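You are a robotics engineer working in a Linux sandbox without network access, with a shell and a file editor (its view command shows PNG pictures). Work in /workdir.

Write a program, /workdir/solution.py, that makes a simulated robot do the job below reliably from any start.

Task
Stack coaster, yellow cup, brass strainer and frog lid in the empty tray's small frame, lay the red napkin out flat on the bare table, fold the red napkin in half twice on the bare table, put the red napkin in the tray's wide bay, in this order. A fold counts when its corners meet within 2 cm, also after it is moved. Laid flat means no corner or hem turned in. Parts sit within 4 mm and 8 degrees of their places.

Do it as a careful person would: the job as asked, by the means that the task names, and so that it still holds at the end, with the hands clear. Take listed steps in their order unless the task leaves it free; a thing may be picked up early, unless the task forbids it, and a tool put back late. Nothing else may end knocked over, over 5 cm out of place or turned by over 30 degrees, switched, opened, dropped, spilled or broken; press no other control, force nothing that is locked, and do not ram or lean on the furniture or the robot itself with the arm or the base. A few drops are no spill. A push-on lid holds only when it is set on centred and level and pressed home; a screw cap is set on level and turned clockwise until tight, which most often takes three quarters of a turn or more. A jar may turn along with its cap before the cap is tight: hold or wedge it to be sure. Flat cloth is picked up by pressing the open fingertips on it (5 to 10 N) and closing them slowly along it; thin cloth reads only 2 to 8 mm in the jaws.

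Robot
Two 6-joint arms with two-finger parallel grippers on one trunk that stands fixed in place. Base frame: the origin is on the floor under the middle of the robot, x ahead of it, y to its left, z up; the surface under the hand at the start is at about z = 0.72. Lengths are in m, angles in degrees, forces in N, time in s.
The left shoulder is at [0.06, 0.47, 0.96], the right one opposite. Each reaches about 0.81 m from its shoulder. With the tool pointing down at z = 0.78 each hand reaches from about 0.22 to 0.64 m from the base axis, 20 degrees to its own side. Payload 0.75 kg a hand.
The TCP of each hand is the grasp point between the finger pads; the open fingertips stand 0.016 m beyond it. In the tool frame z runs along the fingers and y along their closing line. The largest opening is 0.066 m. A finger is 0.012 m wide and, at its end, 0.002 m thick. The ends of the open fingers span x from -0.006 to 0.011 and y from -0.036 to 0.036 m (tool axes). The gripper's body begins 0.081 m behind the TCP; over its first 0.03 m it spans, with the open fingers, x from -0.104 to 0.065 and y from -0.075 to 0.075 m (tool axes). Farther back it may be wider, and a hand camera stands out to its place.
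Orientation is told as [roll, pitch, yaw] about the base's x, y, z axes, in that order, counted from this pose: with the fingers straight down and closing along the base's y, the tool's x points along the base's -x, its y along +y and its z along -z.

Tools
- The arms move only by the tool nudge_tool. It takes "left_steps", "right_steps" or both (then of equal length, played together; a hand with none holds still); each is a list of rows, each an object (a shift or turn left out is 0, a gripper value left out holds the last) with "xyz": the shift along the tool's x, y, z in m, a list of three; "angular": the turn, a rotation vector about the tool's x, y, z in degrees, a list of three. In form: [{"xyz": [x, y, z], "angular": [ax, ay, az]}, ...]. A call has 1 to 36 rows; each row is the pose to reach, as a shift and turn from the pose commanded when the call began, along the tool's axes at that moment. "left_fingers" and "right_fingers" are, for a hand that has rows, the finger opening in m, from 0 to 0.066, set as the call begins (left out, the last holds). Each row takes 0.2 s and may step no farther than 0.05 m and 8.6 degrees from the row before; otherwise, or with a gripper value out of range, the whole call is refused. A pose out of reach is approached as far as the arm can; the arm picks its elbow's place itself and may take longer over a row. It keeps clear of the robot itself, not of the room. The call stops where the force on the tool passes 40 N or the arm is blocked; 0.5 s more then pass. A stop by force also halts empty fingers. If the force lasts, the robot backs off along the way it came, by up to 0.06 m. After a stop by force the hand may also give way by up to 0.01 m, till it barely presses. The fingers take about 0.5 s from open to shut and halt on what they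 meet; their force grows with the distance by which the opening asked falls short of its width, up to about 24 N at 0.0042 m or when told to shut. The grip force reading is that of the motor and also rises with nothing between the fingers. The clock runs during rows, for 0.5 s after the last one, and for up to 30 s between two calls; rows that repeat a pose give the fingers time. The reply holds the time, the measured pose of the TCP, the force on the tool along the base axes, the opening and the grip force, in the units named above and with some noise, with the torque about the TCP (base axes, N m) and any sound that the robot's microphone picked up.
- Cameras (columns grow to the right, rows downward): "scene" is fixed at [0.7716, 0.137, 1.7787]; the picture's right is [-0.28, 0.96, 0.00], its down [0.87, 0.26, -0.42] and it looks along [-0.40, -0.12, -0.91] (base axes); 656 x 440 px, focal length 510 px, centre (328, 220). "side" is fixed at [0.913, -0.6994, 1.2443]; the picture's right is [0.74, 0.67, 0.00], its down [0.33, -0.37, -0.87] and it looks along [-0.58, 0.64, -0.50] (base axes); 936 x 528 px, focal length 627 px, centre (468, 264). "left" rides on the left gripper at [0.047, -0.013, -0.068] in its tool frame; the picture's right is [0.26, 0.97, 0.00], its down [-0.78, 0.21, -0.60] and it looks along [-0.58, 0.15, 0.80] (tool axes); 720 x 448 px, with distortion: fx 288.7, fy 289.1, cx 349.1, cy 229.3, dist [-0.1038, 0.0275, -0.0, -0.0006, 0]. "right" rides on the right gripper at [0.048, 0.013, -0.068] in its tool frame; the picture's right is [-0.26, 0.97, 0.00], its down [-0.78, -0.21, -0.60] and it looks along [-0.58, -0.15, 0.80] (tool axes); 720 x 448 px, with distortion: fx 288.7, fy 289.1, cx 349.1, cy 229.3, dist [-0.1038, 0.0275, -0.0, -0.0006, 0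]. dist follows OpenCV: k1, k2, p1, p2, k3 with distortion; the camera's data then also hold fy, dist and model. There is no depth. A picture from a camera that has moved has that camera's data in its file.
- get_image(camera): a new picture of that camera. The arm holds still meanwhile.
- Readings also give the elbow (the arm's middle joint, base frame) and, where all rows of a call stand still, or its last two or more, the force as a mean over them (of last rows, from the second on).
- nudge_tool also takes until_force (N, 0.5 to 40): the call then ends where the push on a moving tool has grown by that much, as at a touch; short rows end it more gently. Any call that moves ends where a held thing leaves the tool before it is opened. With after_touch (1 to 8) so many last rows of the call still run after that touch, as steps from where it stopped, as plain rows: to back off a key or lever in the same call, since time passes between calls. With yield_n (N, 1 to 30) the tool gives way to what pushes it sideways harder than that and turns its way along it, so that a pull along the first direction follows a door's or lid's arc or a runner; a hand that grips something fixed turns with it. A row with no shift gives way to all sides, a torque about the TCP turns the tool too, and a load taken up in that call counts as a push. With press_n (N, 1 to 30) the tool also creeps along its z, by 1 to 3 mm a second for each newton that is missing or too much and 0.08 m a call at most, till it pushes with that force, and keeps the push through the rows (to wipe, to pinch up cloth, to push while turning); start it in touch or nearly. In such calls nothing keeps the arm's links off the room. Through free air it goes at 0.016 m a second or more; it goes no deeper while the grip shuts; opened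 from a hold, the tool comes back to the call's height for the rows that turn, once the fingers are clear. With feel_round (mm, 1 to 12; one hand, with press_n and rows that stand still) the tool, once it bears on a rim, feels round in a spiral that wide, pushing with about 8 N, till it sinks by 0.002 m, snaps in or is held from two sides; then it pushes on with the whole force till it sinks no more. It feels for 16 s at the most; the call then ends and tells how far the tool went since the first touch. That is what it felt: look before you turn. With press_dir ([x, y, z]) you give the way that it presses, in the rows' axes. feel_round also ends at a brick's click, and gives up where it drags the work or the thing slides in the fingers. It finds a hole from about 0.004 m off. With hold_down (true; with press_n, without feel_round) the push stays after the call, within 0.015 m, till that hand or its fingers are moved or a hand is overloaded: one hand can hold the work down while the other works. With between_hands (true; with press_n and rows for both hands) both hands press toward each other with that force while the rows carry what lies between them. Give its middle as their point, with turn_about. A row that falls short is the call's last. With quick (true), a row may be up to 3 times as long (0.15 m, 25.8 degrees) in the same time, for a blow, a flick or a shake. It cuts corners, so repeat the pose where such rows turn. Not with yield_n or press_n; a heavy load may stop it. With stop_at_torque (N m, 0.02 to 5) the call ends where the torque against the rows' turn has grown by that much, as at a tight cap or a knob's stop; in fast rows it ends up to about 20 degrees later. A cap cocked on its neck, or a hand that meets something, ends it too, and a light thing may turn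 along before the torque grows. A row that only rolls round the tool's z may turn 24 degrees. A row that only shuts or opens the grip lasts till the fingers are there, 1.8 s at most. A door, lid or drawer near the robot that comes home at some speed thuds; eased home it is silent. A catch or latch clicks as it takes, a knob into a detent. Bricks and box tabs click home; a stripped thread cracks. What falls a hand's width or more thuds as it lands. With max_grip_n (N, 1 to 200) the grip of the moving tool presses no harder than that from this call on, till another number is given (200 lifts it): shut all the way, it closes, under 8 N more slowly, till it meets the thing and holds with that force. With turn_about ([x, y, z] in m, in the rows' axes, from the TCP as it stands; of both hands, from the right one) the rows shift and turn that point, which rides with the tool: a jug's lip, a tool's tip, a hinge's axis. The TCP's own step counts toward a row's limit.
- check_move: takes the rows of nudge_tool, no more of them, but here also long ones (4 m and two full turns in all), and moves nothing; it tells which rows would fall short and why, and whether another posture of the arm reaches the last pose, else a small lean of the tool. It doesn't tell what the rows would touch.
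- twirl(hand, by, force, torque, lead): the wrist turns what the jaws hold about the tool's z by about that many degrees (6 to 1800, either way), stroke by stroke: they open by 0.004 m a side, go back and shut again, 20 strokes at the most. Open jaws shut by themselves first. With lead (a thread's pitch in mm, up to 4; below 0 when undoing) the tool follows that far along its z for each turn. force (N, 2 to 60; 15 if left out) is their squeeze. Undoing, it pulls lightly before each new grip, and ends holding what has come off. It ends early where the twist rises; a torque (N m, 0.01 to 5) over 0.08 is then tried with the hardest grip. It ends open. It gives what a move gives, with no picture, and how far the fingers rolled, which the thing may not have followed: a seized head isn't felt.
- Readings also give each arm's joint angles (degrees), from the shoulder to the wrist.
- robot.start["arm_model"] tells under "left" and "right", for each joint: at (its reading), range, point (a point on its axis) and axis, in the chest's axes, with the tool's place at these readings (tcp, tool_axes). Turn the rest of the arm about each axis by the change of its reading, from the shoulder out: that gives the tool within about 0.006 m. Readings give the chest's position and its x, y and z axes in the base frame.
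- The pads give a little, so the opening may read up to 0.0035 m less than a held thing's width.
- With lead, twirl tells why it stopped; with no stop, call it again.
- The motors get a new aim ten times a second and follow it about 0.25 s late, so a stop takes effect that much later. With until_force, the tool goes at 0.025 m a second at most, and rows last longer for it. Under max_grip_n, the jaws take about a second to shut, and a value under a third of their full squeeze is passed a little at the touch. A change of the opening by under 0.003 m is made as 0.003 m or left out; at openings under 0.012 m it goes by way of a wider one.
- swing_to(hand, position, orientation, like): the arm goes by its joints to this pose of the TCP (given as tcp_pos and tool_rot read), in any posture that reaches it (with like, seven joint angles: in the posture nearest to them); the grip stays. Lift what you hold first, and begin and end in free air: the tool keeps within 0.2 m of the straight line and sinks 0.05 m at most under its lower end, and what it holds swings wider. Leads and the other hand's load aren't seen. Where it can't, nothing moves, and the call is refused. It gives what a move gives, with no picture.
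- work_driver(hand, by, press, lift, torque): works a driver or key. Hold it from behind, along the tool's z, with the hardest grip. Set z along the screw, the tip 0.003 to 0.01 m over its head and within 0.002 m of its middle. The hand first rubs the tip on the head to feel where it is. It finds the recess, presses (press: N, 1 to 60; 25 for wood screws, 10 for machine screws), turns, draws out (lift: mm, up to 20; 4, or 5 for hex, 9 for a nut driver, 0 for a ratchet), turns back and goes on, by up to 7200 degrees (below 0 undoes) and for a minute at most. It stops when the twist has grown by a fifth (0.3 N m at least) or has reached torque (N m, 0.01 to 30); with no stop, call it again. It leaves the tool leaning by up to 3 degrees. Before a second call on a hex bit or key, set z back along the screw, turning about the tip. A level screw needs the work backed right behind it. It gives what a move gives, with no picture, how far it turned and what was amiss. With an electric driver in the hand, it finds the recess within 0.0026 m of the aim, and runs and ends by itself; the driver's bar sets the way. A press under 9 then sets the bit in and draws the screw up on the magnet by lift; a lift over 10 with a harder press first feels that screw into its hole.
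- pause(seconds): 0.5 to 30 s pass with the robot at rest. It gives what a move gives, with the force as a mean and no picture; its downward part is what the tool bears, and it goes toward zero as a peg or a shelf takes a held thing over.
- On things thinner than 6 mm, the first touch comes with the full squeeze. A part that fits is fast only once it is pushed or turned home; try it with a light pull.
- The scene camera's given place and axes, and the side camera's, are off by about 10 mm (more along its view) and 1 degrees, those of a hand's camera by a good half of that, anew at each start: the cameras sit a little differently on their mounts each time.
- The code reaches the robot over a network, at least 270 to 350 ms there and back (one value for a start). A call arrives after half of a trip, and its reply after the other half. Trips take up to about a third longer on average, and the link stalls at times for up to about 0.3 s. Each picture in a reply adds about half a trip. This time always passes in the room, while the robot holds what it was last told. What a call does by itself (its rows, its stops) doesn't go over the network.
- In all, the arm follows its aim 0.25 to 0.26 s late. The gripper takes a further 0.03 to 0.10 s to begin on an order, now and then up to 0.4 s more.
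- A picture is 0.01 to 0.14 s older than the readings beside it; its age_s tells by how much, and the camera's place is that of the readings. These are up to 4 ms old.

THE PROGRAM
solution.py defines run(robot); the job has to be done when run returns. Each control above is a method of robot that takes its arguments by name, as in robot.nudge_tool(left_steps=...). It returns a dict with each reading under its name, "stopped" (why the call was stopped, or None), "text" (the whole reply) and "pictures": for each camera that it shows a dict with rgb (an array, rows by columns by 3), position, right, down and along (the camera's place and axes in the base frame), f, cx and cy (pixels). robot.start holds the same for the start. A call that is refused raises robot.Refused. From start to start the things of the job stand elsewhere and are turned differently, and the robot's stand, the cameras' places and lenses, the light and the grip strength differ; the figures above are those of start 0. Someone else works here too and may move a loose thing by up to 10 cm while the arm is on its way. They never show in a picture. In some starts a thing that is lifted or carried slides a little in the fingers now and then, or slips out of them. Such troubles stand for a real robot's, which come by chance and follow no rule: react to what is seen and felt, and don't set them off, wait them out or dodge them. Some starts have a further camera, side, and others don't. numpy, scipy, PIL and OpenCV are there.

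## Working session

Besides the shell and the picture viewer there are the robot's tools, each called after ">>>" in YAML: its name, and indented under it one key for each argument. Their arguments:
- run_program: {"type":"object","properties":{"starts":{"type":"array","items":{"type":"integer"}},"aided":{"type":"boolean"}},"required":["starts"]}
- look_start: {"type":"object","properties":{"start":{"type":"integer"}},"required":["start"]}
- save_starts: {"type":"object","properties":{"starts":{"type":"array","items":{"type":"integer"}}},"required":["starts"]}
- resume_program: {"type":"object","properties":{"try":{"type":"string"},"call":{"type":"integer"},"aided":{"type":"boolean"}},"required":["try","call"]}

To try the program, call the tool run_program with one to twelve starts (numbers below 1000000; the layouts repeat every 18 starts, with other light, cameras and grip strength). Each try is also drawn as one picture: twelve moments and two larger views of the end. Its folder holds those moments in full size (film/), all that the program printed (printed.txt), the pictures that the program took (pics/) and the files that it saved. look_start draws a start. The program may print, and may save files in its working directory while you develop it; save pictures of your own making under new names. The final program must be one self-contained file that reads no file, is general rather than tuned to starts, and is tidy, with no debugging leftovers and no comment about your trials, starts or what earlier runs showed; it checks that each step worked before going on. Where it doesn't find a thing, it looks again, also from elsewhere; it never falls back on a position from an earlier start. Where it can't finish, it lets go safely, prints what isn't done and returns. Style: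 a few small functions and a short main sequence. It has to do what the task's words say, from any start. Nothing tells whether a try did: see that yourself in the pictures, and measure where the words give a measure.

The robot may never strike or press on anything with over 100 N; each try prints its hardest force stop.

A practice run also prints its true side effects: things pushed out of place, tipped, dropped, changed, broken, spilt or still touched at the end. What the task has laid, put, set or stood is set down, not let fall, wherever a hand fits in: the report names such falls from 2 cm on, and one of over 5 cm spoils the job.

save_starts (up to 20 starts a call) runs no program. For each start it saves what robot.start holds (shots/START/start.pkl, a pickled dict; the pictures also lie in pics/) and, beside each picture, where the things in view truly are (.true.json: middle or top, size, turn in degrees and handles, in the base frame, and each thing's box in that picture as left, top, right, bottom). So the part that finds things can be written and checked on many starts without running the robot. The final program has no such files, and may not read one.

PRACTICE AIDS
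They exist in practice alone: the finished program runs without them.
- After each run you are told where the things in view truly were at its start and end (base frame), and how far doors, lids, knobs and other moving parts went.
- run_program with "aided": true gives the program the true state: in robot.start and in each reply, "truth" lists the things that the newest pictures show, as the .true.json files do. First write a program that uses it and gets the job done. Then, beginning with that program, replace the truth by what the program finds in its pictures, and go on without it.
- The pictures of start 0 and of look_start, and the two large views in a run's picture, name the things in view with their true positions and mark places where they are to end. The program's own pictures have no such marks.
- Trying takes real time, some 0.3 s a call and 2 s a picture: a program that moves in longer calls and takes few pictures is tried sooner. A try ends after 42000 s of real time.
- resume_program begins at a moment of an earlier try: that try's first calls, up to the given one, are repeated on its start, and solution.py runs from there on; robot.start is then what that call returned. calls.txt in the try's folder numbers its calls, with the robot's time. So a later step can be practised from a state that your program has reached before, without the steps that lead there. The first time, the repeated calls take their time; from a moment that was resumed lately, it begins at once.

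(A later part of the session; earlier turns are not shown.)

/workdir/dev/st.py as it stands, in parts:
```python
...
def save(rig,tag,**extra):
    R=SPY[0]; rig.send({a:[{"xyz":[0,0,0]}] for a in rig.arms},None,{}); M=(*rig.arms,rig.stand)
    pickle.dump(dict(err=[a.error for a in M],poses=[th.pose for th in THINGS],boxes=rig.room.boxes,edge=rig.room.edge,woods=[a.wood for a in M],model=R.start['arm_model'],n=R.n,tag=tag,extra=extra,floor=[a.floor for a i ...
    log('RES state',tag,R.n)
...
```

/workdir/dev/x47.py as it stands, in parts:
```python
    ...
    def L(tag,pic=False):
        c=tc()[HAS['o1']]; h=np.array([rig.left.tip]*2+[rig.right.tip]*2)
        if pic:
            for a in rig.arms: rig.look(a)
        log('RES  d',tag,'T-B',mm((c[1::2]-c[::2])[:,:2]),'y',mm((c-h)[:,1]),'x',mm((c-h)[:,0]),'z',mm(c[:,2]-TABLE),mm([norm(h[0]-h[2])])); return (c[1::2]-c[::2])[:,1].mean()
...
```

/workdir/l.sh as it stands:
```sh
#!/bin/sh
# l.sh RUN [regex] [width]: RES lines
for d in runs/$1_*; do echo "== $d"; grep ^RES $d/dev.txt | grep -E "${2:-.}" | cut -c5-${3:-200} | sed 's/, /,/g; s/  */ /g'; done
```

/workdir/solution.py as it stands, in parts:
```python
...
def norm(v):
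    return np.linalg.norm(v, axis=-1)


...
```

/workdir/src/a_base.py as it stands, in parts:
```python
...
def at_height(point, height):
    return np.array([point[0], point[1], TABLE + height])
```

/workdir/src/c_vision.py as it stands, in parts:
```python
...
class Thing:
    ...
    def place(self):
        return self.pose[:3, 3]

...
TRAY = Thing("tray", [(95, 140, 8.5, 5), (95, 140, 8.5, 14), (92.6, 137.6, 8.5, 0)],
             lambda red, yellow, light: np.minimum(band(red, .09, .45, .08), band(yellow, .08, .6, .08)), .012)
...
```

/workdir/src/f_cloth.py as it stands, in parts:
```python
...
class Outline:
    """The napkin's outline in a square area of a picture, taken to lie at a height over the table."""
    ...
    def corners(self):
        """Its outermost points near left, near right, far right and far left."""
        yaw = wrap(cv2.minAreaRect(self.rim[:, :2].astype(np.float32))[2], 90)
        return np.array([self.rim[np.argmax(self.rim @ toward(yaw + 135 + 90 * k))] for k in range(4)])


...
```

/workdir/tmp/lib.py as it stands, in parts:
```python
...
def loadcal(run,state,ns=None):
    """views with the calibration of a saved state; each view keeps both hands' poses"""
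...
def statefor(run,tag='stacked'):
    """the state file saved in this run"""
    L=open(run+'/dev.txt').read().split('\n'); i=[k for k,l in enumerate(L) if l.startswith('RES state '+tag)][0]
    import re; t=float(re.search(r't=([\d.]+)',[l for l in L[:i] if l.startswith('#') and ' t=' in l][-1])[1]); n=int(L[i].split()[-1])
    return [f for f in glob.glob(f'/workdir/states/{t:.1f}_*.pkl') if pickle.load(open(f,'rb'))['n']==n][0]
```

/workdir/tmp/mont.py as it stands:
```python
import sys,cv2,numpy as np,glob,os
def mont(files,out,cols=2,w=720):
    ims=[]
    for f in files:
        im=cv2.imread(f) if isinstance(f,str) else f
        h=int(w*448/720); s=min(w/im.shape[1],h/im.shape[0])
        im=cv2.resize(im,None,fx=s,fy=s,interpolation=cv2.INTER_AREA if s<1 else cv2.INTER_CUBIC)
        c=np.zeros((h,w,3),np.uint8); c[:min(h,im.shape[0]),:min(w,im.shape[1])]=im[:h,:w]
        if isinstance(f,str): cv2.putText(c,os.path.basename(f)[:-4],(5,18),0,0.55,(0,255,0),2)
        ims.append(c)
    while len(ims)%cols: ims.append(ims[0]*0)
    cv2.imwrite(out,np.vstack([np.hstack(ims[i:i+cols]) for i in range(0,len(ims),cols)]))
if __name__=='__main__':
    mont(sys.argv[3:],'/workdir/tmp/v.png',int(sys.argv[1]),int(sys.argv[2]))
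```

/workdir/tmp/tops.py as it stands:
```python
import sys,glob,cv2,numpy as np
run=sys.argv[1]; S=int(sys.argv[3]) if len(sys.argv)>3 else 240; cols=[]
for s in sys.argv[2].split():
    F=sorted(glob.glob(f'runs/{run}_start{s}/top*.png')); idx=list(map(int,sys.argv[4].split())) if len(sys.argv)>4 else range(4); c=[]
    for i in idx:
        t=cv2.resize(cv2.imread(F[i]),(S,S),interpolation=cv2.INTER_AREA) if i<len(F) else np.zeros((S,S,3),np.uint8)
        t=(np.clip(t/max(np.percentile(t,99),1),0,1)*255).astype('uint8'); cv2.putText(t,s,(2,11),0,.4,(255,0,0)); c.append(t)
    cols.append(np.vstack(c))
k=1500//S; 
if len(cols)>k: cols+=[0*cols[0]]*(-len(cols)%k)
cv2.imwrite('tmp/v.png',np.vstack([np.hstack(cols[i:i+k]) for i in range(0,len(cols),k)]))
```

```bash
cd /workdir; ./l.sh 226 'far|sight|off|F2' 170 | grep -v '^== runs/226_start\(297\|300\|301\)' | awk '/^==/{p=($2~/289|290|292|299|302|306/); n=0} p{ if(n<1)print; if($1=="F2")n++}' | cut -c1-170; grep -n "def h_far" -A14 dev/log3.py; grep -n "def h_sight" -A10 dev/log3.py
```

```text
== runs/226_start289
 sight ([-6,-13],[[13,5,13],[3,7,1]])
 sight ([-10,-35],[[0,10,1],[-3,2,5]])
 far [492,29] c [[0,10,1],[3,2,5],[-209,53,113],[-214,49,107]] tips [[-186,150,74],[-181,61,75]] ['hd-37 t39>-38','hd1 t45>76'] [0.002,0.0018]
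 sight ([-12,4],[[2,9,1],[-3,1,5]])
 far [488,41] c [[-2,9,1],[3,1,5],[-125,11,113],[-132,5,109]] tips [[-96,117,92],[-109,20,70]] ['hd5 t32>-36','hd0 t28>68'] [0.002,0.0018]
 sight ([-1,0],[[3,9,1],[-2,1,5]])
 far [488,43] c [[-3,9,1],[2,1,5],[-62,15,71],[-69,6,69]] tips [[-28,122,40],[-54,21,25]] ['hd42 t32>-36','hd-0 t17>54'] [0.0022,0.0018]
 far [488,43] c [[-3,9,1],[3,1,6],[-56,18,59],[-64,10,59]] tips [[-18,121,15],[-51,23,13]] ['hd49 t32>-33','hd-0 t15>49'] [0.002,0.0018]
 off [482,42] [[-4,-3,1],[4,3,6],[-18,-49,58],[-5,-73,40]] tip [-14,-53,13]
 off [483,42] [[-4,-3,1],[4,3,2],[-2,10,1],[6,0,6]] tip [-13,12,16]
F2 True 3D 13 xy 13 [[-5,-5,1],[3,1,2],[-3,8,1],[5,-2,6]]
== runs/226_start290
 sight ([-18,-2],[[16,2,4],[3,14,1]])
 sight ([-28,-29],[[7,14,2],[-1,1,5]])
 far [534,71] c [[-7,14,2],[1,1,5],[-215,37,95],[-222,45,96]] tips [[-201,136,74],[-199,58,73]] ['hd-36 t38>-36','hd0 t45>77'] [0.0026,0.002]
 sight ([-4,2],[[8,13,1],[-1,0,5]])
 far [532,75] c [[-8,13,1],[1,0,5],[-107,7,97],[-112,14,102]] tips [[-87,111,91],[-95,28,72]] ['hd6 t32>-35','hd1 t28>69'] [0.0023,0.002]
 sight ([-2,0],[[8,14,1],[-1,1,5]])
 far [533,77] c [[-8,14,1],[1,1,5],[-59,14,50],[-64,20,55]] tips [[-27,114,41],[-50,29,22]] ['hd41 t34>-30','hd3 t26>45'] [0.0023,0.002]
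 far [533,77] c [[-5,14,2],[4,0,5],[-52,11,46],[-60,18,50]] tips [[-17,110,18],[-45,25,17]] ['hd46 t35>-25','hd3 t28>46'] [0.0023,0.002]
 off [517,80] [[-7,-5,1],[7,5,4],[-3,-68,32],[-2,-72,49]] tip [15,-72,14]
 off [519,84] [[-7,-4,1],[7,4,4],[-5,-9,30],[3,-5,34]] tip [12,-5,21]
F2 True 3D 16 xy 16 [[-10,-6,1],[5,1,1],[0,2,1],[4,2,4]]
== runs/226_start292
 sight ([-4,-14],[[15,3,8],[3,6,1]])
 sight ([-21,-38],[[4,11,1],[0,2,6]])
 far [496,40] c [[-4,11,1],[0,2,6],[-213,53,103],[-223,50,100]] tips [[-196,155,74],[-192,63,74]] ['hd-37 t39>-39','hd0 t45>76'] [0.0022,0.0019]
 sight ([-10,4],[[4,9,1],[-1,2,5]])
 far [492,50] c [[-4,9,1],[1,2,5],[-118,9,105],[-127,5,106]] tips [[-95,114,92],[-106,18,71]] ['hd6 t32>-35','hd0 t28>68'] [0.0022,0.0019]
 sight ([-1,0],[[5,9,1],[-1,2,6]])
 far [492,51] c [[-5,9,1],[1,2,6],[-59,14,61],[-68,7,63]] tips [[-27,118,41],[-54,22,25]] ['hd42 t32>-36','hd-0 t17>53'] [0.0022,0.0019]
 far [492,51] c [[-7,5,1],[-2,-3,7],[-53,19,50],[-58,9,53]] tips [[-17,117,15],[-49,24,14]] ['hd49 t32>-32','hd1 t16>50'] [0.0022,0.0019]
 off [492,47] [[-4,-2,1],[4,3,7],[-11,-40,48],[-1,-48,49]] tip [-19,-49,13]
 off [492,47] [[-4,-2,1],[4,3,2],[-3,6,2],[7,2,5]] tip [-18,17,16]
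F2 True 3D 11 xy 10 [[-5,-4,1],[3,1,2],[-4,4,2],[6,0,5]]
== runs/226_start299
 sight ([-5,-17],[[18,0,8],[4,3,4]])
 sight ([-40,-48],[[22,13,6],[13,8,14]])
 far [504,116] c [[-22,13,6],[-13,8,14],[-230,56,103],[-241,56,100]] tips [[-216,162,76],[-210,76,74]] ['hd-35 t32>-33','hd0 t45>76'] [0.0022,0.001
 sight ([-14,15],[[10,6,4],[-1,3,10]])
 far [489,130] c [[-10,6,4],[1,3,10],[-118,-10,105],[-125,-13,108]] tips [[-98,103,93],[-108,8,71]] ['hd6 t32>-36','hd0 t28>69'] [0.0022,0.0019]
 sight ([-5,1],[[15,4,5],[1,6,12]])
 far [488,135] c [[-15,5,5],[-1,6,13],[-64,7,63],[-74,5,66]] tips [[-31,116,39],[-56,18,28]] ['hd39 t33>-22','hd5 t32>47'] [0.0022,0.0019]
 sight ([0,2],[[15,2,4],[1,5,11]])
 far [486,136] c [[-15,2,4],[-1,5,11],[-103,4,79],[-116,2,80]] tips [[-75,118,68],[-96,24,45]] ['hd13 t32>-35','hd-0 t24>67'] [0.0022,0.0019]
 sight ([1,0],[[14,2,4],[0,5,11]])
 far [486,135] c [[-14,2,4],[0,5,11],[-104,4,113],[-114,2,115]] tips [[-81,117,92],[-94,20,79]] ['hd5 t32>-35','hd0 t29>68'] [0.0022,0.0019]
 sight ([0,-2],[[15,4,5],[1,7,12]])
 far [488,135] c [[-15,4,5],[-1,7,12],[-58,13,63],[-70,12,65]] tips [[-23,121,37],[-51,23,26]] ['hd38 t32>-20','hd5 t32>48'] [0.0022,0.0019]
 far [488,135] c [[-14,4,1],[1,7,7],[-62,9,51],[-75,9,52]] tips [[-20,115,17],[-52,19,15]] ['hd38 t31>-18','hd0 t34>49'] [0.0022,0.0019]
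 off [482,129] [[1,-8,2],[-1,8,6],[-6,-73,34],[1,-78,38]] tip [-6,-51,14]
 off [479,138] [[2,-8,1],[-2,7,1],[10,25,1],[-7,6,33]] tip [-10,-3,21]
F2 True 3D 35 xy 35 [[-2,-21,0],[-5,-6,1],[6,12,1],[1,14,3]]
== runs/226_start302
 sight ([-9,-8],[[7,2,11],[3,1,1]])
 sight ([-14,-73],[[14,10,7],[8,0,10]])
 far [496,42] c [[-14,10,7],[-8,0,10],[-211,96,112],[-215,91,108]] tips [[-191,179,77],[-184,98,77]] ['hd-36 t35>-36','hd1 t45>76'] [0.0015,0.0019]
 sight ([-24,7],[[10,10,6],[0,2,9]])
 far [488,66] c [[-10,10,6],[0,2,9],[-130,16,109],[-136,9,107]] tips [[-104,103,92],[-116,18,68]] ['hd6 t32>-35','hd0 t28>69'] [0.0015,0.0019]
 sight ([0,0],[[8,11,6],[-1,4,8]])
 far [489,65] c [[-8,11,6],[1,4,8],[-56,24,68],[-62,13,68]] tips [[-28,110,39],[-51,22,25]] ['hd42 t33>-34','hd0 t17>53'] [0.0015,0.0019]
 far [489,65] c [[-8,11,7],[1,3,10],[-52,32,56],[-57,18,59]] tips [[-17,112,16],[-48,22,15]] ['hd49 t31>-29','hd1 t17>46'] [0.0015,0.0019]
 off [482,63] [[-4,-5,7],[4,4,10],[-19,-34,55],[-3,-34,50]] tip [-20,-41,14]
 off [482,64] [[-4,-5,1],[4,5,2],[-9,16,1],[-2,8,8]] tip [2,7,19]
F2 True 3D 21 xy 21 [[-1,-11,1],[6,-1,2],[-6,10,1],[1,2,8]]
== runs/226_start306
 sight ([-3,-10],[[13,-2,5],[6,1,7]])
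 sight ([-13,-41],[[3,7,1],[-3,-2,4]])
 far [495,30] c [[-3,7,1],[3,-2,4],[-211,54,112],[-213,52,114]] tips [[-190,152,78],[-184,68,75]] ['hd-37 t39>-39','hd1 t45>77'] [0.0018,0.0018]
 sight ([-14,6],[[2,7,1],[-6,0,3]])
 far [490,45] c [[-2,7,1],[6,0,3],[-123,7,112],[-124,1,116]] tips [[-96,111,90],[-109,19,70]] ['hd6 t32>-35','hd0 t28>68'] [0.0018,0.0018]
 sight ([-2,3],[[4,4,1],[-6,-2,3]])
 far [487,47] c [[-4,4,1],[6,-2,3],[-58,11,71],[-57,4,74]] tips [[-28,114,41],[-53,21,25]] ['hd42 t33>-36','hd-0 t17>54'] [0.0018,0.0018]
 far [487,47] c [[-4,4,1],[5,-3,4],[-54,14,58],[-54,9,62]] tips [[-18,116,17],[-51,23,12]] ['hd49 t32>-33','hd0 t15>50'] [0.0021,0.0018]
 off [483,49] [[-3,-5,1],[3,4,4],[-22,-76,44],[-19,-76,48]] tip [-8,-61,13]
 off [483,51] [[-3,-5,1],[3,5,2],[-2,16,1],[-3,18,1]] tip [-8,4,17]
F2 True 3D 23 xy 23 [[-2,-14,1],[4,-4,2],[-1,8,1],[-2,10,1]]
```

```bash
cd /workdir; cat > tmp/st10.py <<'E'
import glob,re,sys,ast,numpy as np
rows=[]
for d in sorted(glob.glob('runs/2*')):
    n=int(d[5:8])
    if n<int(sys.argv[1]): continue
    try: L=[l for l in open(d+'/dev.txt') if l.startswith('RES')]
    except: continue
    src=open(d+'/solution.py').read()
    P=ast.literal_eval(L[0][6:]) if L and L[0].startswith('RES P') else {}
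    def g(k):
        m=re.search(r"P.get\('%s', ([-\d.]+)\)"%k,src); return P.get(k,float(m[1]) if m else np.nan)
    far=[l for l in L if re.match(r'RES +far',l)]; f2=[l for l in L if re.match(r'RES +F2',l)]
    if len(far)<4 or not f2: continue
    def nums(l): return [float(x) for x in re.findall(r'-?\d+\.?\d*',l.split("['hd")[0])]
    a=[nums(l) for l in far]
    c=lambda k:np.array(a[k][2:14]).reshape(4,3); t=lambda k:np.array(a[k][14:20]).reshape(2,3)
    ear=np.linalg.norm((c(1)[2:]-t(1)[1])[:,[0,2]],axis=1)
    F=np.array([float(x) for x in re.findall(r'-?\d+\.?\d*',f2[0].split('[',1)[1])][:12]).reshape(4,3)
    tb=F[2:].mean(0)-F[:2].mean(0)
    truey=[a[k][1]+c(k)[:2,0].mean() for k in range(len(a))]
    rows.append((ear.mean()-1000*(g('lift')+g('bite2')+.006),f"{d[5:]:14} ear {ear.round()} lift {g('lift')} bite {g('bite2')} b-far {c(-1)[:2,0]} seen {[int(x[1]) for x in a]} true {np.round(truey).astype(int).tolist()} T-B {tb[:2].round()}  {f2[0].split()[5:7]}"))
for r in sorted(rows): print(round(r[0]) if r[0]==r[0] else 0,r[1])
E
python3 tmp/st10.py 220
```

```text
-41 224_start284   ear [4. 5.] lift 0.0105 bite 0.029 b-far [-4.  4.] seen [28, 75, 75, 75] true [84, 76, 75, 75] T-B [  5. -32.]  ['xy', '38']
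-34 225_start292   ear [12. 26.] lift 0.0105 bite 0.037 b-far [-49.   4.] seen [56, 56, 56, 56] true [33, 32, 34, 34] T-B [-4.  6.]  ['xy', '53']
-34 223_start265   ear [ 8. 18.] lift 0.012 bite 0.029 b-far [-10.  -4.] seen [105, 91, 91, 91] true [84, 84, 84, 84] T-B [ 12. -22.]  ['xy', '33']
-30 225_start261   ear [35. 11.] lift 0.0105 bite 0.037 b-far [-37.  -8.] seen [72, 45, 45, 45] true [21, 21, 22, 22] T-B [  4. -54.]  ['xy', '81']
-30 225_start293   ear [11. 36.] lift 0.0105 bite 0.037 b-far [10. 10.] seen [32, 34, 37, 37] true [36, 38, 40, 47] T-B [ -0. -12.]  ['xy', '14']
-29 225_start290   ear [35. 13.] lift 0.0105 bite 0.037 b-far [11.  2.] seen [58, 80, 84, 84] true [72, 86, 88, 90] T-B [ 46. -14.]  ['xy', '107']
-27 223_start267   ear [11. 28.] lift 0.012 bite 0.029 b-far [-1. -2.] seen [50, 51, 51, 51] true [50, 50, 50, 50] T-B [  5. -19.]  ['xy', '31']
-25 222_start262   ear [35.  9.] lift 0.012 bite 0.029 b-far [14.  4.] seen [38, 34, 34, 34] true [44, 42, 43, 43] T-B [ -2. -38.]  ['xy', '50']
-24 221_start242   ear [19. 26.] lift 0.012 bite 0.029 b-far [-18.   3.] seen [61, 58, 58, 58] true [52, 51, 51, 50] T-B [ 8. -3.]  ['xy', '24']
-24 224_start282   ear [27. 33.] lift 0.0105 bite 0.037 b-far [0. 3.] seen [80, 84, 85, 85] true [84, 86, 84, 86] T-B [-8. -4.]  ['xy', '15']
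-24 224_start283   ear [20. 24.] lift 0.0105 bite 0.029 b-far [ 3. 11.] seen [92, 91, 92, 92] true [88, 89, 90, 99] T-B [5. 2.]  ['xy', '13']
-22 226_start290   ear [28. 34.] lift 0.0105 bite 0.037 b-far [-5.  4.] seen [71, 75, 77, 77] true [68, 72, 74, 76] T-B [4. 4.]  ['xy', '16']
-22 224_start286   ear [27. 36.] lift 0.0105 bite 0.037 b-far [-7.  7.] seen [34, 34, 34, 34] true [30, 30, 31, 34] T-B [-4.  2.]  ['xy', '15']
-22 224_start276   ear [19. 28.] lift 0.0105 bite 0.029 b-far [ 3. 11.] seen [51, 50, 50, 50] true [50, 52, 52, 57] T-B [  6. -64.]  ['xy', '72']
-21 225_start294   ear [29. 36.] lift 0.0105 bite 0.037 b-far [-2.  4.] seen [6, 29, 30, 30] true [12, 31, 32, 31] T-B [10.  6.]  ['xy', '25']
-21 224_start281   ear [25. 24.] lift 0.0105 bite 0.029 b-far [-3.  5.] seen [113, 117, 121, 121] true [114, 117, 119, 122] T-B [-2.  6.]  ['xy', '14']
-21 225_start248   ear [32. 34.] lift 0.0105 bite 0.037 b-far [-4.  2.] seen [57, 67, 68, 68] true [56, 66, 67, 67] T-B [ 4. -8.]  ['xy', '15']
-21 224_start285   ear [32. 34.] lift 0.0105 bite 0.037 b-far [-8. -5.] seen [60, 54, 54, 54] true [44, 48, 48, 48] T-B [-2.  2.]  ['xy', '11']
-21 221_start248   ear [19. 34.] lift 0.012 bite 0.029 b-far [-11.  -1.] seen [72, 75, 75, 75] true [62, 70, 70, 69] T-B [ 7. -9.]  ['xy', '15']
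-20 223_start264   ear [25. 29.] lift 0.012 bite 0.029 b-far [ 9. 16.] seen [76, 85, 87, 87] true [87, 89, 90, 100] T-B [  3. -10.]  ['xy', '19']
-20 220_start186   ear [26. 28.] lift 0.012 bite 0.029 b-far [-3.  4.] seen [57, 58, 59, 59] true [54, 58, 60, 60] T-B [ 9. -1.]  ['xy', '15']
-20 223_start269   ear [24. 30.] lift 0.012 bite 0.029 b-far [-10.   3.] seen [34, 42, 45, 45] true [39, 42, 42, 42] T-B [  0. -10.]  ['xy', '17']
-19 225_start279   ear [33. 35.] lift 0.0105 bite 0.037 b-far [-3.  6.] seen [47, 41, 42, 42] true [34, 34, 37, 44] T-B [ 16. -12.]  ['xy', '23']
-18 224_start287   ear [26. 29.] lift 0.0105 bite 0.029 b-far [-2.  8.] seen [40, 49, 53, 53] true [48, 54, 54, 56] T-B [11. -3.]  ['xy', '17']
-18 221_start238   ear [27. 31.] lift 0.012 bite 0.029 b-far [-7.  2.] seen [51, 51, 52, 52] true [48, 49, 50, 50] T-B [14. -6.]  ['xy', '24']
-18 223_start272   ear [25. 34.] lift 0.012 bite 0.029 b-far [-12.   3.] seen [66, 72, 72, 72] true [64, 66, 68, 68] T-B [2. 7.]  ['xy', '16']
-18 223_start274   ear [29. 30.] lift 0.012 bite 0.029 b-far [2. 4.] seen [39, 48, 50, 50] true [44, 50, 52, 53] T-B [-20.  -0.]  ['xy', '28']
-18 222_start256   ear [25. 33.] lift 0.012 bite 0.029 b-far [-10.   4.] seen [49, 66, 68, 68] true [47, 62, 64, 65] T-B [9. 4.]  ['xy', '19']
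-17 222_start253   ear [41. 18.] lift 0.012 bite 0.029 b-far [-5.  4.] seen [31, 39, 39, 39] true [34, 38, 38, 38] T-B [ 3. -4.]  ['xy', '36']
-17 223_start271   ear [35. 25.] lift 0.012 bite 0.029 b-far [  4. -15.] seen [45, 49, 50, 50] true [42, 43, 44, 44] T-B [-8. 10.]  ['xy', '35']
-17 223_start270   ear [30. 30.] lift 0.012 bite 0.029 b-far [-5. -3.] seen [51, 63, 63, 63] true [46, 62, 62, 59] T-B [3. 4.]  ['xy', '11']
-17 226_start296   ear [35. 38.] lift 0.0105 bite 0.037 b-far [-34. -10.] seen [45, 45, 47, 47] true [16, 22, 24, 25] T-B [ -2. -10.]  ['xy', '72']
-17 226_start303   ear [30. 43.] lift 0.0105 bite 0.037 b-far [-25.   4.] seen [58, 62, 62, 62] true [50, 50, 52, 52] T-B [-8.  0.]  ['xy', '33']
-17 225_start296   ear [35. 39.] lift 0.0105 bite 0.037 b-far [-2.  5.] seen [46, 57, 57, 57] true [40, 51, 53, 58] T-B [10. 10.]  ['xy', '19']
-17 226_start304   ear [29. 44.] lift 0.0105 bite 0.037 b-far [-17.   3.] seen [24, 28, 30, 30] true [17, 20, 23, 23] T-B [-13.  14.]  ['xy', '33']
-17 225_start289   ear [32. 42.] lift 0.0105 bite 0.037 b-far [-9.  3.] seen [19, 27, 29, 29] true [20, 25, 26, 26] T-B [ 8. -9.]  ['xy', '17']
-16 224_start288   ear [38. 37.] lift 0.0105 bite 0.037 b-far [0. 7.] seen [39, 52, 53, 53] true [41, 54, 54, 56] T-B [-6. 10.]  ['xy', '15']
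-16 222_start261   ear [30. 33.] lift 0.012 bite 0.029 b-far [-10.  -6.] seen [60, 38, 38, 38] true [32, 33, 33, 30] T-B [  5. -56.]  ['xy', '68']
-15 226_start299   ear [35. 41.] lift 0.0105 bite 0.037 b-far [-14.   1.] seen [116, 130, 135, 136, 135, 135, 135] true [98, 126, 127, 128, 128, 127, 128] T-B [ 7. 26.]  ['xy', '35']
-15 226_start292   ear [36. 41.] lift 0.0105 bite 0.037 b-far [-7. -2.] seen [40, 50, 51, 51] true [38, 48, 49, 46] T-B [2. 4.]  ['xy', '10']
-15 223_start273   ear [33. 32.] lift 0.012 bite 0.029 b-far [3. 7.] seen [50, 59, 59, 59] true [59, 62, 64, 64] T-B [ 11. -11.]  ['xy', '23']
-14 222_start255   ear [32. 34.] lift 0.012 bite 0.029 b-far [0. 4.] seen [59, 70, 71, 71] true [62, 72, 72, 73] T-B [-4. -0.]  ['xy', '12']
-13 225_start287   ear [39. 41.] lift 0.0105 bite 0.037 b-far [-1. 10.] seen [22, 40, 44, 44] true [35, 46, 46, 48] T-B [-2. -1.]  ['xy', '16']
-13 221_start237   ear [31. 37.] lift 0.012 bite 0.029 b-far [-8. -1.] seen [71, 65, 64, 64] true [60, 61, 60, 60] T-B [15.  3.]  ['xy', '21']
-12 223_start266   ear [46. 24.] lift 0.012 bite 0.029 b-far [-2.  7.] seen [42, 57, 57, 57] true [42, 58, 58, 60] T-B [-4. 12.]  ['xy', '19']
-12 224_start278   ear [40. 43.] lift 0.0105 bite 0.037 b-far [-7. -4.] seen [33, 51, 51, 51] true [25, 46, 46, 46] T-B [-6. 12.]  ['xy', '19']
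-12 222_start260   ear [34. 37.] lift 0.012 bite 0.029 b-far [-13.  -4.] seen [46, 51, 54, 54] true [42, 50, 52, 46] T-B [-1. 11.]  ['xy', '18']
-11 221_start239   ear [32. 39.] lift 0.012 bite 0.029 b-far [-4.  3.] seen [43, 53, 54, 54] true [40, 54, 52, 54] T-B [9. 4.]  ['xy', '17']
-10 221_start245   ear [34. 39.] lift 0.012 bite 0.029 b-far [-12.  -3.] seen [101, 113, 119, 120, 119, 121, 121] true [96, 112, 116, 118, 116, 118, 114] T-B [-2. 16.]  ['xy', '24']
-10 222_start252   ear [37. 37.] lift 0.012 bite 0.029 b-far [-1.  4.] seen [44, 57, 57, 57] true [42, 56, 58, 58] T-B [5. 9.]  ['xy', '16']
-10 221_start240   ear [37. 37.] lift 0.012 bite 0.029 b-far [ 7. 14.] seen [44, 50, 52, 52] true [50, 54, 55, 62] T-B [14.  4.]  ['xy', '22']
-10 226_start302   ear [43. 44.] lift 0.0105 bite 0.037 b-far [-8.  1.] seen [42, 66, 65, 65] true [31, 61, 62, 62] T-B [-5. 12.]  ['xy', '21']
-10 225_start280   ear [40. 48.] lift 0.0105 bite 0.037 b-far [ 5. -1.] seen [20, 17, 18, 18] true [20, 20, 20, 20] T-B [-26.  -1.]  ['xy', '53']
-9 222_start258   ear [36. 41.] lift 0.012 bite 0.029 b-far [-2.  2.] seen [48, 50, 50, 50] true [46, 50, 50, 50] T-B [ 2. -2.]  ['xy', '14']
-8 223_start268   ear [36. 41.] lift 0.012 bite 0.029 b-far [-4.  3.] seen [37, 38, 38, 38] true [34, 37, 38, 38] T-B [8. 3.]  ['xy', '13']
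-8 226_start289   ear [46. 45.] lift 0.0105 bite 0.037 b-far [-3.  3.] seen [29, 41, 43, 43] true [30, 42, 42, 43] T-B [2. 5.]  ['xy', '13']
-8 225_start291   ear [46. 46.] lift 0.0105 bite 0.037 b-far [ 0. -2.] seen [46, 54, 54, 54] true [44, 56, 56, 53] T-B [10. -4.]  ['xy', '25']
-7 226_start306   ear [44. 48.] lift 0.0105 bite 0.037 b-far [-4.  5.] seen [30, 45, 47, 47] true [30, 47, 48, 48] T-B [-2. 18.]  ['xy', '23']
-1 222_start263   ear [43. 49.] lift 0.012 bite 0.029 b-far [-1. 10.] seen [84, 98, 98, 98] true [90, 102, 103, 102] T-B [4. 0.]  ['xy', '11']
0 221_start243   ear [46. 47.] lift 0.012 bite 0.029 b-far [-13.   5.] seen [30, 25, 27, 27] true [23, 20, 22, 23] T-B [ -0. -80.]  ['xy', '97']
0 221_start235   ear [40. 54.] lift 0.012 bite 0.029 b-far [-71.   3.] seen [14, 31, 39, 40, 41, 43, 43] true [-4, 4, 6, 8, 8, 9, 9] T-B [-22.  20.]  ['xy', '87']
```

```bash
cd /workdir; cat tmp/crop.py | head -30; python3 tmp/crop.py '226_290 226_292 226_306' 'far:0:right:0 far:1:right:0 far:2:right:0' 3 '(0,0,720,448)'
```

```text
import sys,re,glob
from PIL import Image,ImageDraw
import numpy as np
# crop.py 'RUN_START ...' 'event:occ:cam:off ...' cols x0,y0,x1,y1
cols=int(sys.argv[3]); box=eval(sys.argv[4]); w=1500//cols; h=w*(box[3]-box[1])//(box[2]-box[0]); I=[]
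for r in sys.argv[1].split():
    d='runs/'+r.replace('_','_start'); L=open(d+'/dev.txt').read().split('\n')
    A=[l.split()[0][1:] for l in L if re.match(r'#\d+ pic',l)]; F=sorted([f for f in glob.glob(d+'/pics/*.png') if '/000_' not in f],key=lambda f:int(f.split('/')[-1].split('_')[0]))[-len(A):]
    for spec in sys.argv[2].split():
        ev,occ,cam,off=spec.split(':'); E=[i for i,l in enumerate(L) if re.match('RES +'+ev+r'\b',l)]; C=[(i,l.split()[0][1:]) for i,l in enumerate(L) if re.match(r'#\d+ pic.*'+cam,l)]
        try: k=sum(i<E[int(occ)] for i,_ in C)-1+int(off); m=Image.open(F[A.index(C[k][1])]).convert('RGB').crop(box).resize((w,h),Image.LANCZOS)
        except IndexError: m=Image.new('RGB',(w,h))
        m=Image.fromarray(((np.asarray(m)/255.)**.75*255).astype('uint8')); ImageDraw.Draw(m).text((3,3),r+' '+spec,fill=(0,255,0)); I.append(m)
W=Image.new('RGB',(w*cols,h*-(-len(I)//cols)))
for i,m in enumerate(I): W.paste(m,(i%cols*w,i//cols*h))
W.save('tmp/v.png')
```

View /workdir/tmp/v.png

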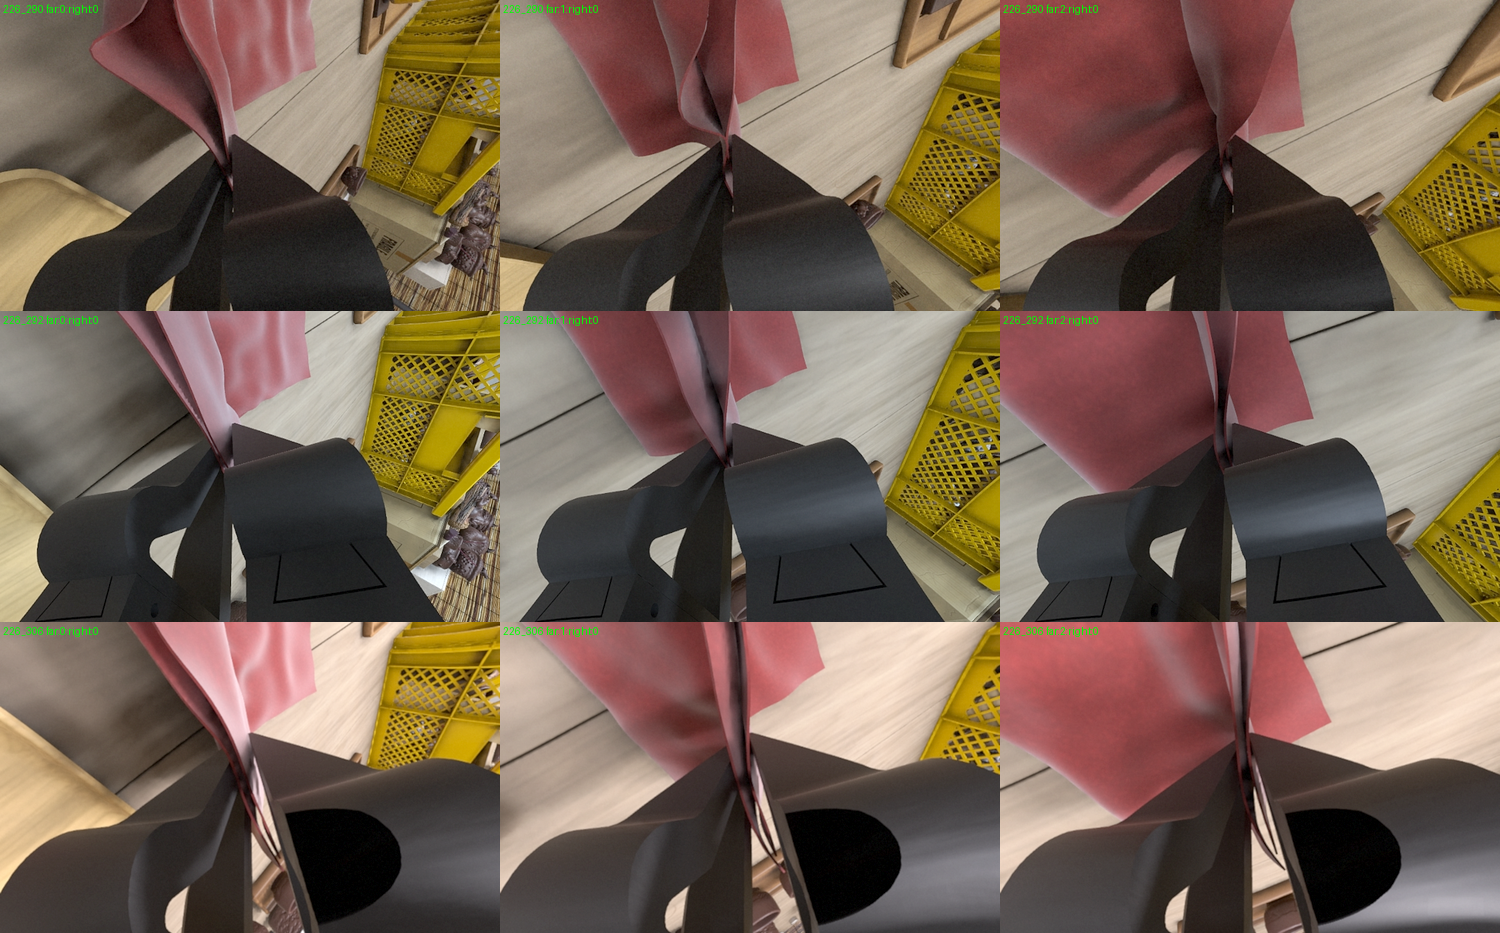

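```bash
cd /workdir; cat tmp/lib.py | head -60; cat tmp/rs.py | head -40
```

```text
import sys; sys.path.insert(0,"/workdir/tmp")
import pickle,sys,json,glob,time
for f in sorted(glob.glob('/workdir/src/*.py')): exec(compile(open(f).read(),f,'exec'))
np.set_printoptions(precision=3,suppress=True,linewidth=200)
def truth(n):
    T={}
    for f in glob.glob(f'/workdir/shots/{n}/pics/*.true.json'):
        for t in json.load(open(f))['things']: T[t['name']]=t
    if 'guest tray' not in T: b=T["tray's wide bay"]['top']; T['guest tray']=dict(centre=[b[0],b[1]-.044,.728],yaw=-90.,foot_top_z=[.72,.736])
    return T
def startof(n): return pickle.load(open(f'/workdir/shots/{n}/start.pkl','rb'))
def furnish_true(room,T):
    t=np.array(T['guest tray']['centre']); d=T['bamboo dish']
    room.put('tray',t,[.095,.14,.008]); room.put('stack',[t[0],t[1]-.0915,.775],[.026,.026,.055])
    room.put('dish',d['centre'],[.086,.086,.011],d['yaw']); room.put('crate',[t[0]+.115+.2,t[1]+.04+.2,.875],[.2,.2,.155])
NAMES={'guest tray':TRAY,'bamboo dish':DISH,'wooden coaster':COASTER,'yellow guest cup':CUP,'brass strainer':STRAINER,'frog lid':LID}
def tpose(t):
    return level([*t['centre'][:2],t['foot_top_z'][0] if 'foot_top_z' in t else TABLE],t['yaw']+90)
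def draw(view,things,im=None,s=1):
    im=cv2.resize(view.rgb[...,::-1].copy(),None,fx=s,fy=s,interpolation=cv2.INTER_CUBIC) if im is None else im
    for th in things:
        p=view.project(apply(th.pose,th.hull))
        if np.abs(p).max()<3000: cv2.polylines(im,[cv2.convexHull(((p+.5)*s*16-8).astype(np.int32))],True,(0,255,0),1,cv2.LINE_AA,4)
    return im
from mont import mont
from PIL import Image
class Fake:
    def __init__(s,start): s.start=start
def loadrun(run,ns=None):
    start,P=pickle.load(open(run+'/log.pkl','rb')); rig=Rig(Fake(start)); V=[]; T={t['name']:t for t in start.get('truth',[])}
    F=sorted([f for f in glob.glob(run+'/pics/*.png') if '/000_' not in f],key=lambda f:int(f.split('/')[-1].split('_')[0]))[-len(P):]
    for (n,cam,last,pic,tr),f in zip(P,F):
        for a in rig.arms: a.note(last)
        T.update({t['name']:t for t in tr or []})
        m=rig.stand if cam=='scene' else getattr(rig,cam,None)
        if m is None or (ns and n not in ns): continue
        v=View({**pic,'rgb':np.array(Image.open(f).convert('RGB'))},m,[a for a in rig.arms if a is not m]); v.n=n; v.f=f; v.T=dict(T); V.append(v)
    return rig,V,T
def loadcal(run,state,ns=None):
    """views with the calibration of a saved state; each view keeps both hands' poses"""
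    S=pickle.load(open(state,'rb')); start,P=pickle.load(open(run+'/log.pkl','rb')); start=dict(start); start['arm_model']=S['model']; rig=Rig(Fake(start)); V=[]
    for a,e,w in zip((*rig.arms,rig.stand),S['err'],S['woods']): a.error,a.wood=e,w
    for th,p in zip(THINGS,S['poses']): th.put(p)
    rig.room.boxes,rig.room.edge=S['boxes'],S['edge']; T={}
    F=sorted([f for f in glob.glob(run+'/pics/*.png') if '/000_' not in f],key=lambda f:int(f.split('/')[-1].split('_')[0]))[-len(P):]
    for (n,cam,last,pic,tr),f in zip(P,F):
        for a in rig.arms: a.note(last)
        T.update({t['name']:t for t in tr or []})
        m=rig.stand if cam=='scene' else getattr(rig,cam,None)
        if m is None or (ns and n not in ns): continue
        v=View({**pic,'rgb':np.array(Image.open(f).convert('RGB'))},m,[a for a in rig.arms if a is not m]); v.n=n; v.f=f; v.T=dict(T); v.hands=[(a.pose,a.width) for a in rig.arms]; V.append(v)
    return rig,V
def statefor(run,tag='stacked'):
    """the state file saved in this run"""
    L=open(run+'/dev.txt').read().split('\n'); i=[k for k,l in enumerate(L) if l.startswith('RES state '+tag)][0]
    import re; t=float(re.search(r't=([\d.]+)',[l for l in L[:i] if l.startswith('#') and ' t=' in l][-1])[1]); n=int(L[i].split()[-1])
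    return [f for f in glob.glob(f'/workdir/states/{t:.1f}_*.pkl') if pickle.load(open(f,'rb'))['n']==n][0]
from lib import *
def resurvey(run):
    rig,V,T=loadrun(run); it=iter(V)
    rig.look=lambda arm=None: next(it); rig.travel=lambda *a,**k: True
    survey(rig); return rig,V,T
```

```bash
cd /workdir; grep -m3 'RES  *end\|RES F1' runs/226_start306/dev.txt | cut -c1-250; cat > tmp/f2m.py <<'E'
from lib import *
import re
out=[]
for d in sorted(glob.glob('runs/22[0-6]_*')):
    try: L=open(d+'/dev.txt').read().split('\n')
    except: continue
    far=[i for i,l in enumerate(L) if re.match(r'RES +far',l)]; f2=[l for l in L if re.match(r'RES +F2',l)]
    if len(far)!=4 or not f2: continue
    pic=lambda i,c:[int(l.split()[0][1:]) for l in L[:i] if re.match(r'#\d+ pic.*'+c,l)][-1]
    ns=[pic(far[0],'scene'),pic(far[1],'right'),pic(far[2],'right')]
    try: rig,V=loadcal(d,statefor(d),ns)
    except Exception as e: print(d,e); continue
    a=[[float(x) for x in re.findall(r'-?\d+\.?\d*',L[i].split("['hd")[0])] for i in far]
    F=np.array([float(x) for x in re.findall(r'-?\d+\.?\d*',f2[0].split('[',1)[1])][:12]).reshape(4,3); tb=F[2:].mean(0)-F[:2].mean(0)
    o=Outline(V[0], np.array([rig.room.edge + .2, TRAY.place[1] - .3]), 0.5, .003); c=o.corners(); size=sorted(cv2.minAreaRect(o.rim[:, :2].astype(np.float32))[1])
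    r=[norm(c[2]-c[3])*1000,size[1]*1000]
    for k in (1,2):
        fc=at_height(np.array(a[k][:2])/1000,0)
        o=Outline(V[k],fc-[.02,.14,0],.07,.012); p=o.rim[o.real]; p=p[(p[:,0]>fc[0]-.05)&(p[:,0]<fc[0]-.01)&(p[:,1]<fc[1]-.1)]
        r.append((fc[1]-np.median(p[:,1]))*1000 if len(p)>8 else np.nan)
    cc=np.array(a[1][2:14]).reshape(4,3); ear=norm((cc[2:]-a[1][17:20])[:,[0,2]]).mean()
    bf=np.array(a[2][2:14]).reshape(4,3)[:2,0].mean()
    print(d[5:],np.round(r),'ear',round(ear),'b',bf,'T-B',tb[1].round(),'T-far',(tb[1]+bf).round(),flush=True); out.append(r+[ear,bf,tb[1]])
np.save('tmp/f2m.npy',out)
E
time python3 tmp/f2m.py
```

```text
RES F1 True T-B left [8, 9, 2] right [5, 9, -1]
RES end 1 [438, -116] 88 [[276, -1, 1], [285, -9, 3], [9, -11, 6], [0, -6, 7]]
RES end -1 [474, 21] -83 [[16, -2, 1], [7, -9, 2], [-5, -6, 1], [-6, -5, 1]]
runs/220_start186 list index out of range
221_start237 [277. 290. 148. 130.] ear 34 b -4.0 T-B 3.0 T-far -1.0
221_start238 [277. 282. 155. 140.] ear 29 b -2.0 T-B -6.0 T-far -8.0
221_start239 [278. 286. 153. 137.] ear 36 b -1.5 T-B 4.0 T-far 2.0
221_start240 [277. 289. 150. 136.] ear 37 b 3.0 T-B 4.0 T-far 6.0
221_start242 [267. 283. 150. 146.] ear 23 b -7.0 T-B -3.0 T-far -10.0
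221_start243 [270. 304. 142. 136.] ear 47 b -5.0 T-B -80.0 T-far -86.0
221_start248 [279. 289. 155. 146.] ear 26 b -5.0 T-B -9.0 T-far -14.0
222_start252 [275. 291. 157. 136.] ear 37 b 0.5 T-B 9.0 T-far 10.0
222_start253 [281. 287. 146. 131.] ear 30 b -0.5 T-B -4.0 T-far -4.0
222_start255 [280. 291. 156. 139.] ear 33 b 1.5 T-B -0.0 T-far 1.0
222_start256 [284. 286. 161. 142.] ear 29 b -3.5 T-B 4.0 T-far 0.0
222_start258 [279. 287. 153. 137.] ear 38 b 0.0 T-B -2.0 T-far -2.0
222_start260 [277. 285. 150. 137.] ear 35 b -2.5 T-B 11.0 T-far 8.0
222_start261 [276. 284. 136. 134.] ear 31 b -5.0 T-B -56.0 T-far -62.0
222_start262 [272. 291. 125. 118.] ear 22 b 9.0 T-B -38.0 T-far -28.0
222_start263 [272. 289. 153. 134.] ear 46 b 5.0 T-B 0.0 T-far 6.0
223_start264 [273. 281. 145. 134.] ear 27 b 3.5 T-B -10.0 T-far -7.0
223_start265 [277. 288. 149. 145.] ear 13 b -6.5 T-B -22.0 T-far -28.0
223_start266 [279. 291. 146. 127.] ear 35 b 1.5 T-B 12.0 T-far 13.0
223_start267 [279. 286. 155. 144.] ear 20 b -0.5 T-B -19.0 T-far -20.0
223_start268 [280. 286. 151. 138.] ear 39 b -0.5 T-B 3.0 T-far 2.0
223_start269 [284. 293. 156. 143.] ear 27 b -3.0 T-B -10.0 T-far -13.0
223_start270 [279. 286. 159. 142.] ear 30 b -0.5 T-B 4.0 T-far 4.0
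223_start271 [283. 289. 148. 132.] ear 30 b -6.5 T-B 10.0 T-far 4.0
223_start272 [285. 290. 155. 141.] ear 29 b -4.5 T-B 7.0 T-far 2.0
223_start273 [275. 289. 151. 134.] ear 32 b 4.5 T-B -11.0 T-far -6.0
223_start274 [281. 289. 152. 137.] ear 29 b 2.5 T-B -0.0 T-far 2.0
224_start276 [282. 289. 153. 139.] ear 23 b 2.5 T-B -64.0 T-far -62.0
224_start278 [281. 289. 162. 136.] ear 42 b -5.5 T-B 12.0 T-far 7.0
224_start281 [279. 281. 150. 136.] ear 25 b -2.0 T-B 6.0 T-far 4.0
224_start282 [273. 284. 152. 141.] ear 30 b -0.5 T-B -4.0 T-far -4.0
224_start283 [279. 285. 150. 135.] ear 22 b -2.0 T-B 2.0 T-far -0.0
224_start284 [283. 284. 180. 143.] ear 5 b 0.0 T-B -32.0 T-far -32.0
224_start285 [282. 286. 153. 141.] ear 33 b -5.5 T-B 2.0 T-far -4.0
224_start286 [284. 290. 148. 141.] ear 31 b -3.0 T-B 2.0 T-far -0.0
224_start287 [279. 287. 156. 139.] ear 28 b 1.5 T-B -3.0 T-far -2.0
224_start288 [281. 289. 155. 136.] ear 37 b 1.5 T-B 10.0 T-far 12.0
225_start248 [277. 289. 156. 139.] ear 33 b -1.0 T-B -8.0 T-far -8.0
225_start261 [267. 284. 123. 125.] ear 23 b -23.5 T-B -54.0 T-far -78.0
225_start279 [282. 287. 149. 143.] ear 34 b -5.0 T-B -12.0 T-far -17.0
225_start280 [273. 283. 144. 134.] ear 44 b 1.5 T-B -1.0 T-far 0.0
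225_start287 [277. 293. 157. 138.] ear 40 b 2.5 T-B -1.0 T-far 2.0
225_start289 [289. 294. 155. 140.] ear 37 b -3.0 T-B -9.0 T-far -12.0
225_start290 [273. 278. 157. 140.] ear 24 b 4.0 T-B -14.0 T-far -10.0
225_start291 [279. 290. 146. 123.] ear 46 b 2.0 T-B -4.0 T-far -2.0
225_start292 [271. 277. 166. 149.] ear 19 b -22.0 T-B 6.0 T-far -16.0
225_start293 [275. 283. 148. 135.] ear 24 b 3.0 T-B -12.0 T-far -8.0
225_start294 [280. 292. 159. 139.] ear 32 b 1.5 T-B 6.0 T-far 8.0
225_start296 [277. 287. 157. 137.] ear 37 b -4.0 T-B 10.0 T-far 6.0
226_start289 [279. 286. 155. 138.] ear 46 b -0.5 T-B 5.0 T-far 4.0
226_start290 [283. 285. 148. 132.] ear 31 b -3.5 T-B 4.0 T-far 1.0
226_start292 [281. 286. 155. 139.] ear 38 b -2.0 T-B 4.0 T-far 2.0
226_start296 [280. 290. 152. 141.] ear 36 b -23.5 T-B -10.0 T-far -34.0
226_start302 [281. 291. 162. 140.] ear 44 b -3.5 T-B 12.0 T-far 8.0
226_start303 [298. 299. 157. 140.] ear 37 b -10.5 T-B 0.0 T-far -10.0
226_start304 [293. 296. 154. 137.] ear 37 b -7.0 T-B 14.0 T-far 6.0
226_start306 [281. 288. 160. 139.] ear 46 b 1.0 T-B 18.0 T-far 19.0
real	0m11.011s
user	0m11.001s
sys	0m0.301s
```

```bash
cd /workdir; ./l.sh 226 'laid|stroked|grips|before|pinch |trial|hang|down|F1' 230 | awk '/^==/{p=($2~/296|303|304|289/)} p' | cut -c1-230; python3 tmp/tops.py 226 '296 303 304' 370 '0 1 2 3'
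```

```text
== runs/226_start289
laid [1,2,3,0] [270,267,271,271] [374,389] [13,7,9,6] (0.94,0.733)
state laid 227
 grips [6,13,7,9] [-15 20] [0,244]
 before [-135,135,-138,133]
pinch [1.8,1.8] hand [0,2] moved [11,-10,17,-9] now [-123,126,-124,121]
 trial [0.0018,0.0018]
 hang T-B [[27,9],[29,7]] y [6,15,-10,-3] x [-7,20,-12,17] z [32,34,29,33] [254]
 down [0.33 0.022] [[7,8],[5,11]] [253] ['hd-90 t40>24','hd-268 t20>62'] [0.0018,0.0018]
F1 True T-B left [7,8,5] right [6,11,13]
== runs/226_start296
laid [1,2,3,0] [268,242,274,272] [357,389] [3,7,6,5] (0.93,0.732)
state laid 195
 stroked left [-24,20,9] [-21,7,6] [6,6,7,6]
 grips [6,6,7,6] [-10 15] [0,245]
 before [-135,136,-139,134]
pinch [0.0,1.8] hand [3,3] moved [7,-8,19,-8] now [-131,125,-123,123]
 before [-123,133,-123,122]
pinch [1.8,1.8] hand [1] moved [9,-8,-1,2] now [-115,124,-123,123]
 trial [0.0018,0.0018]
 hang T-B [[19,35],[42,4]] y [-20,15,-13,-9] x [-6,13,-25,17] z [37,29,34,34] [249]
 down [0.33 0.03] [[21,34],[8,11]] [250] ['hd-91 t38>14','hd-268 t36>21'] [0.0018,0.0018]
F1 True T-B left [13,34,7] right [8,12,11]
== runs/226_start303
laid [1,2,3,0] [264,268,274,273] [371,391] [6,6,3,4] (0.94,0.731)
state laid 225
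 grips [4,6,6,3] [-10 15] [0,240]
 before [-130,133,-137,137]
pinch [1.1,1.8] hand [2,1] moved [0,-10,18,-17] now [-132,121,-119,119]
 trial [0.0011,0.0018]
 hang T-B [[36,38],[29,31]] y [-17,21,-21,10] x [-17,19,-10,19] z [31,52,36,36] [250]
 down [0.332 0.075] [[-3,35],[22,34]] [249] ['hd-90 t38>16','hd-270 t40>24'] [0.0011,0.0018]
F1 True T-B left [-5,36,1] right [23,34,0]
== runs/226_start304
laid [1,2,3,0] [271,263,270,272] [372,389] [10,6,2,5] (0.93,0.734)
state laid 285
 grips [5,10,6,2] [15 15] [0,242]
 before [-134,136,-134,135]
pinch [1.6,1.6] hand [1,1] moved [18,-12,15,-9] now [-116,124,-120,126]
 trial [0.0016,0.0016]
 hang T-B [[17,26],[21,14]] y [17,43,-12,2] x [-5,12,-14,7] z [26,45,28,28] [233]
 down [ 0.305 -0.025] [[-11,20],[3,20]] [234] ['hd-93 t29>-22','hd-267 t28>19'] [0.0016,0.0016]
F1 True T-B left [-14,20,5] right [4,21,7]
```

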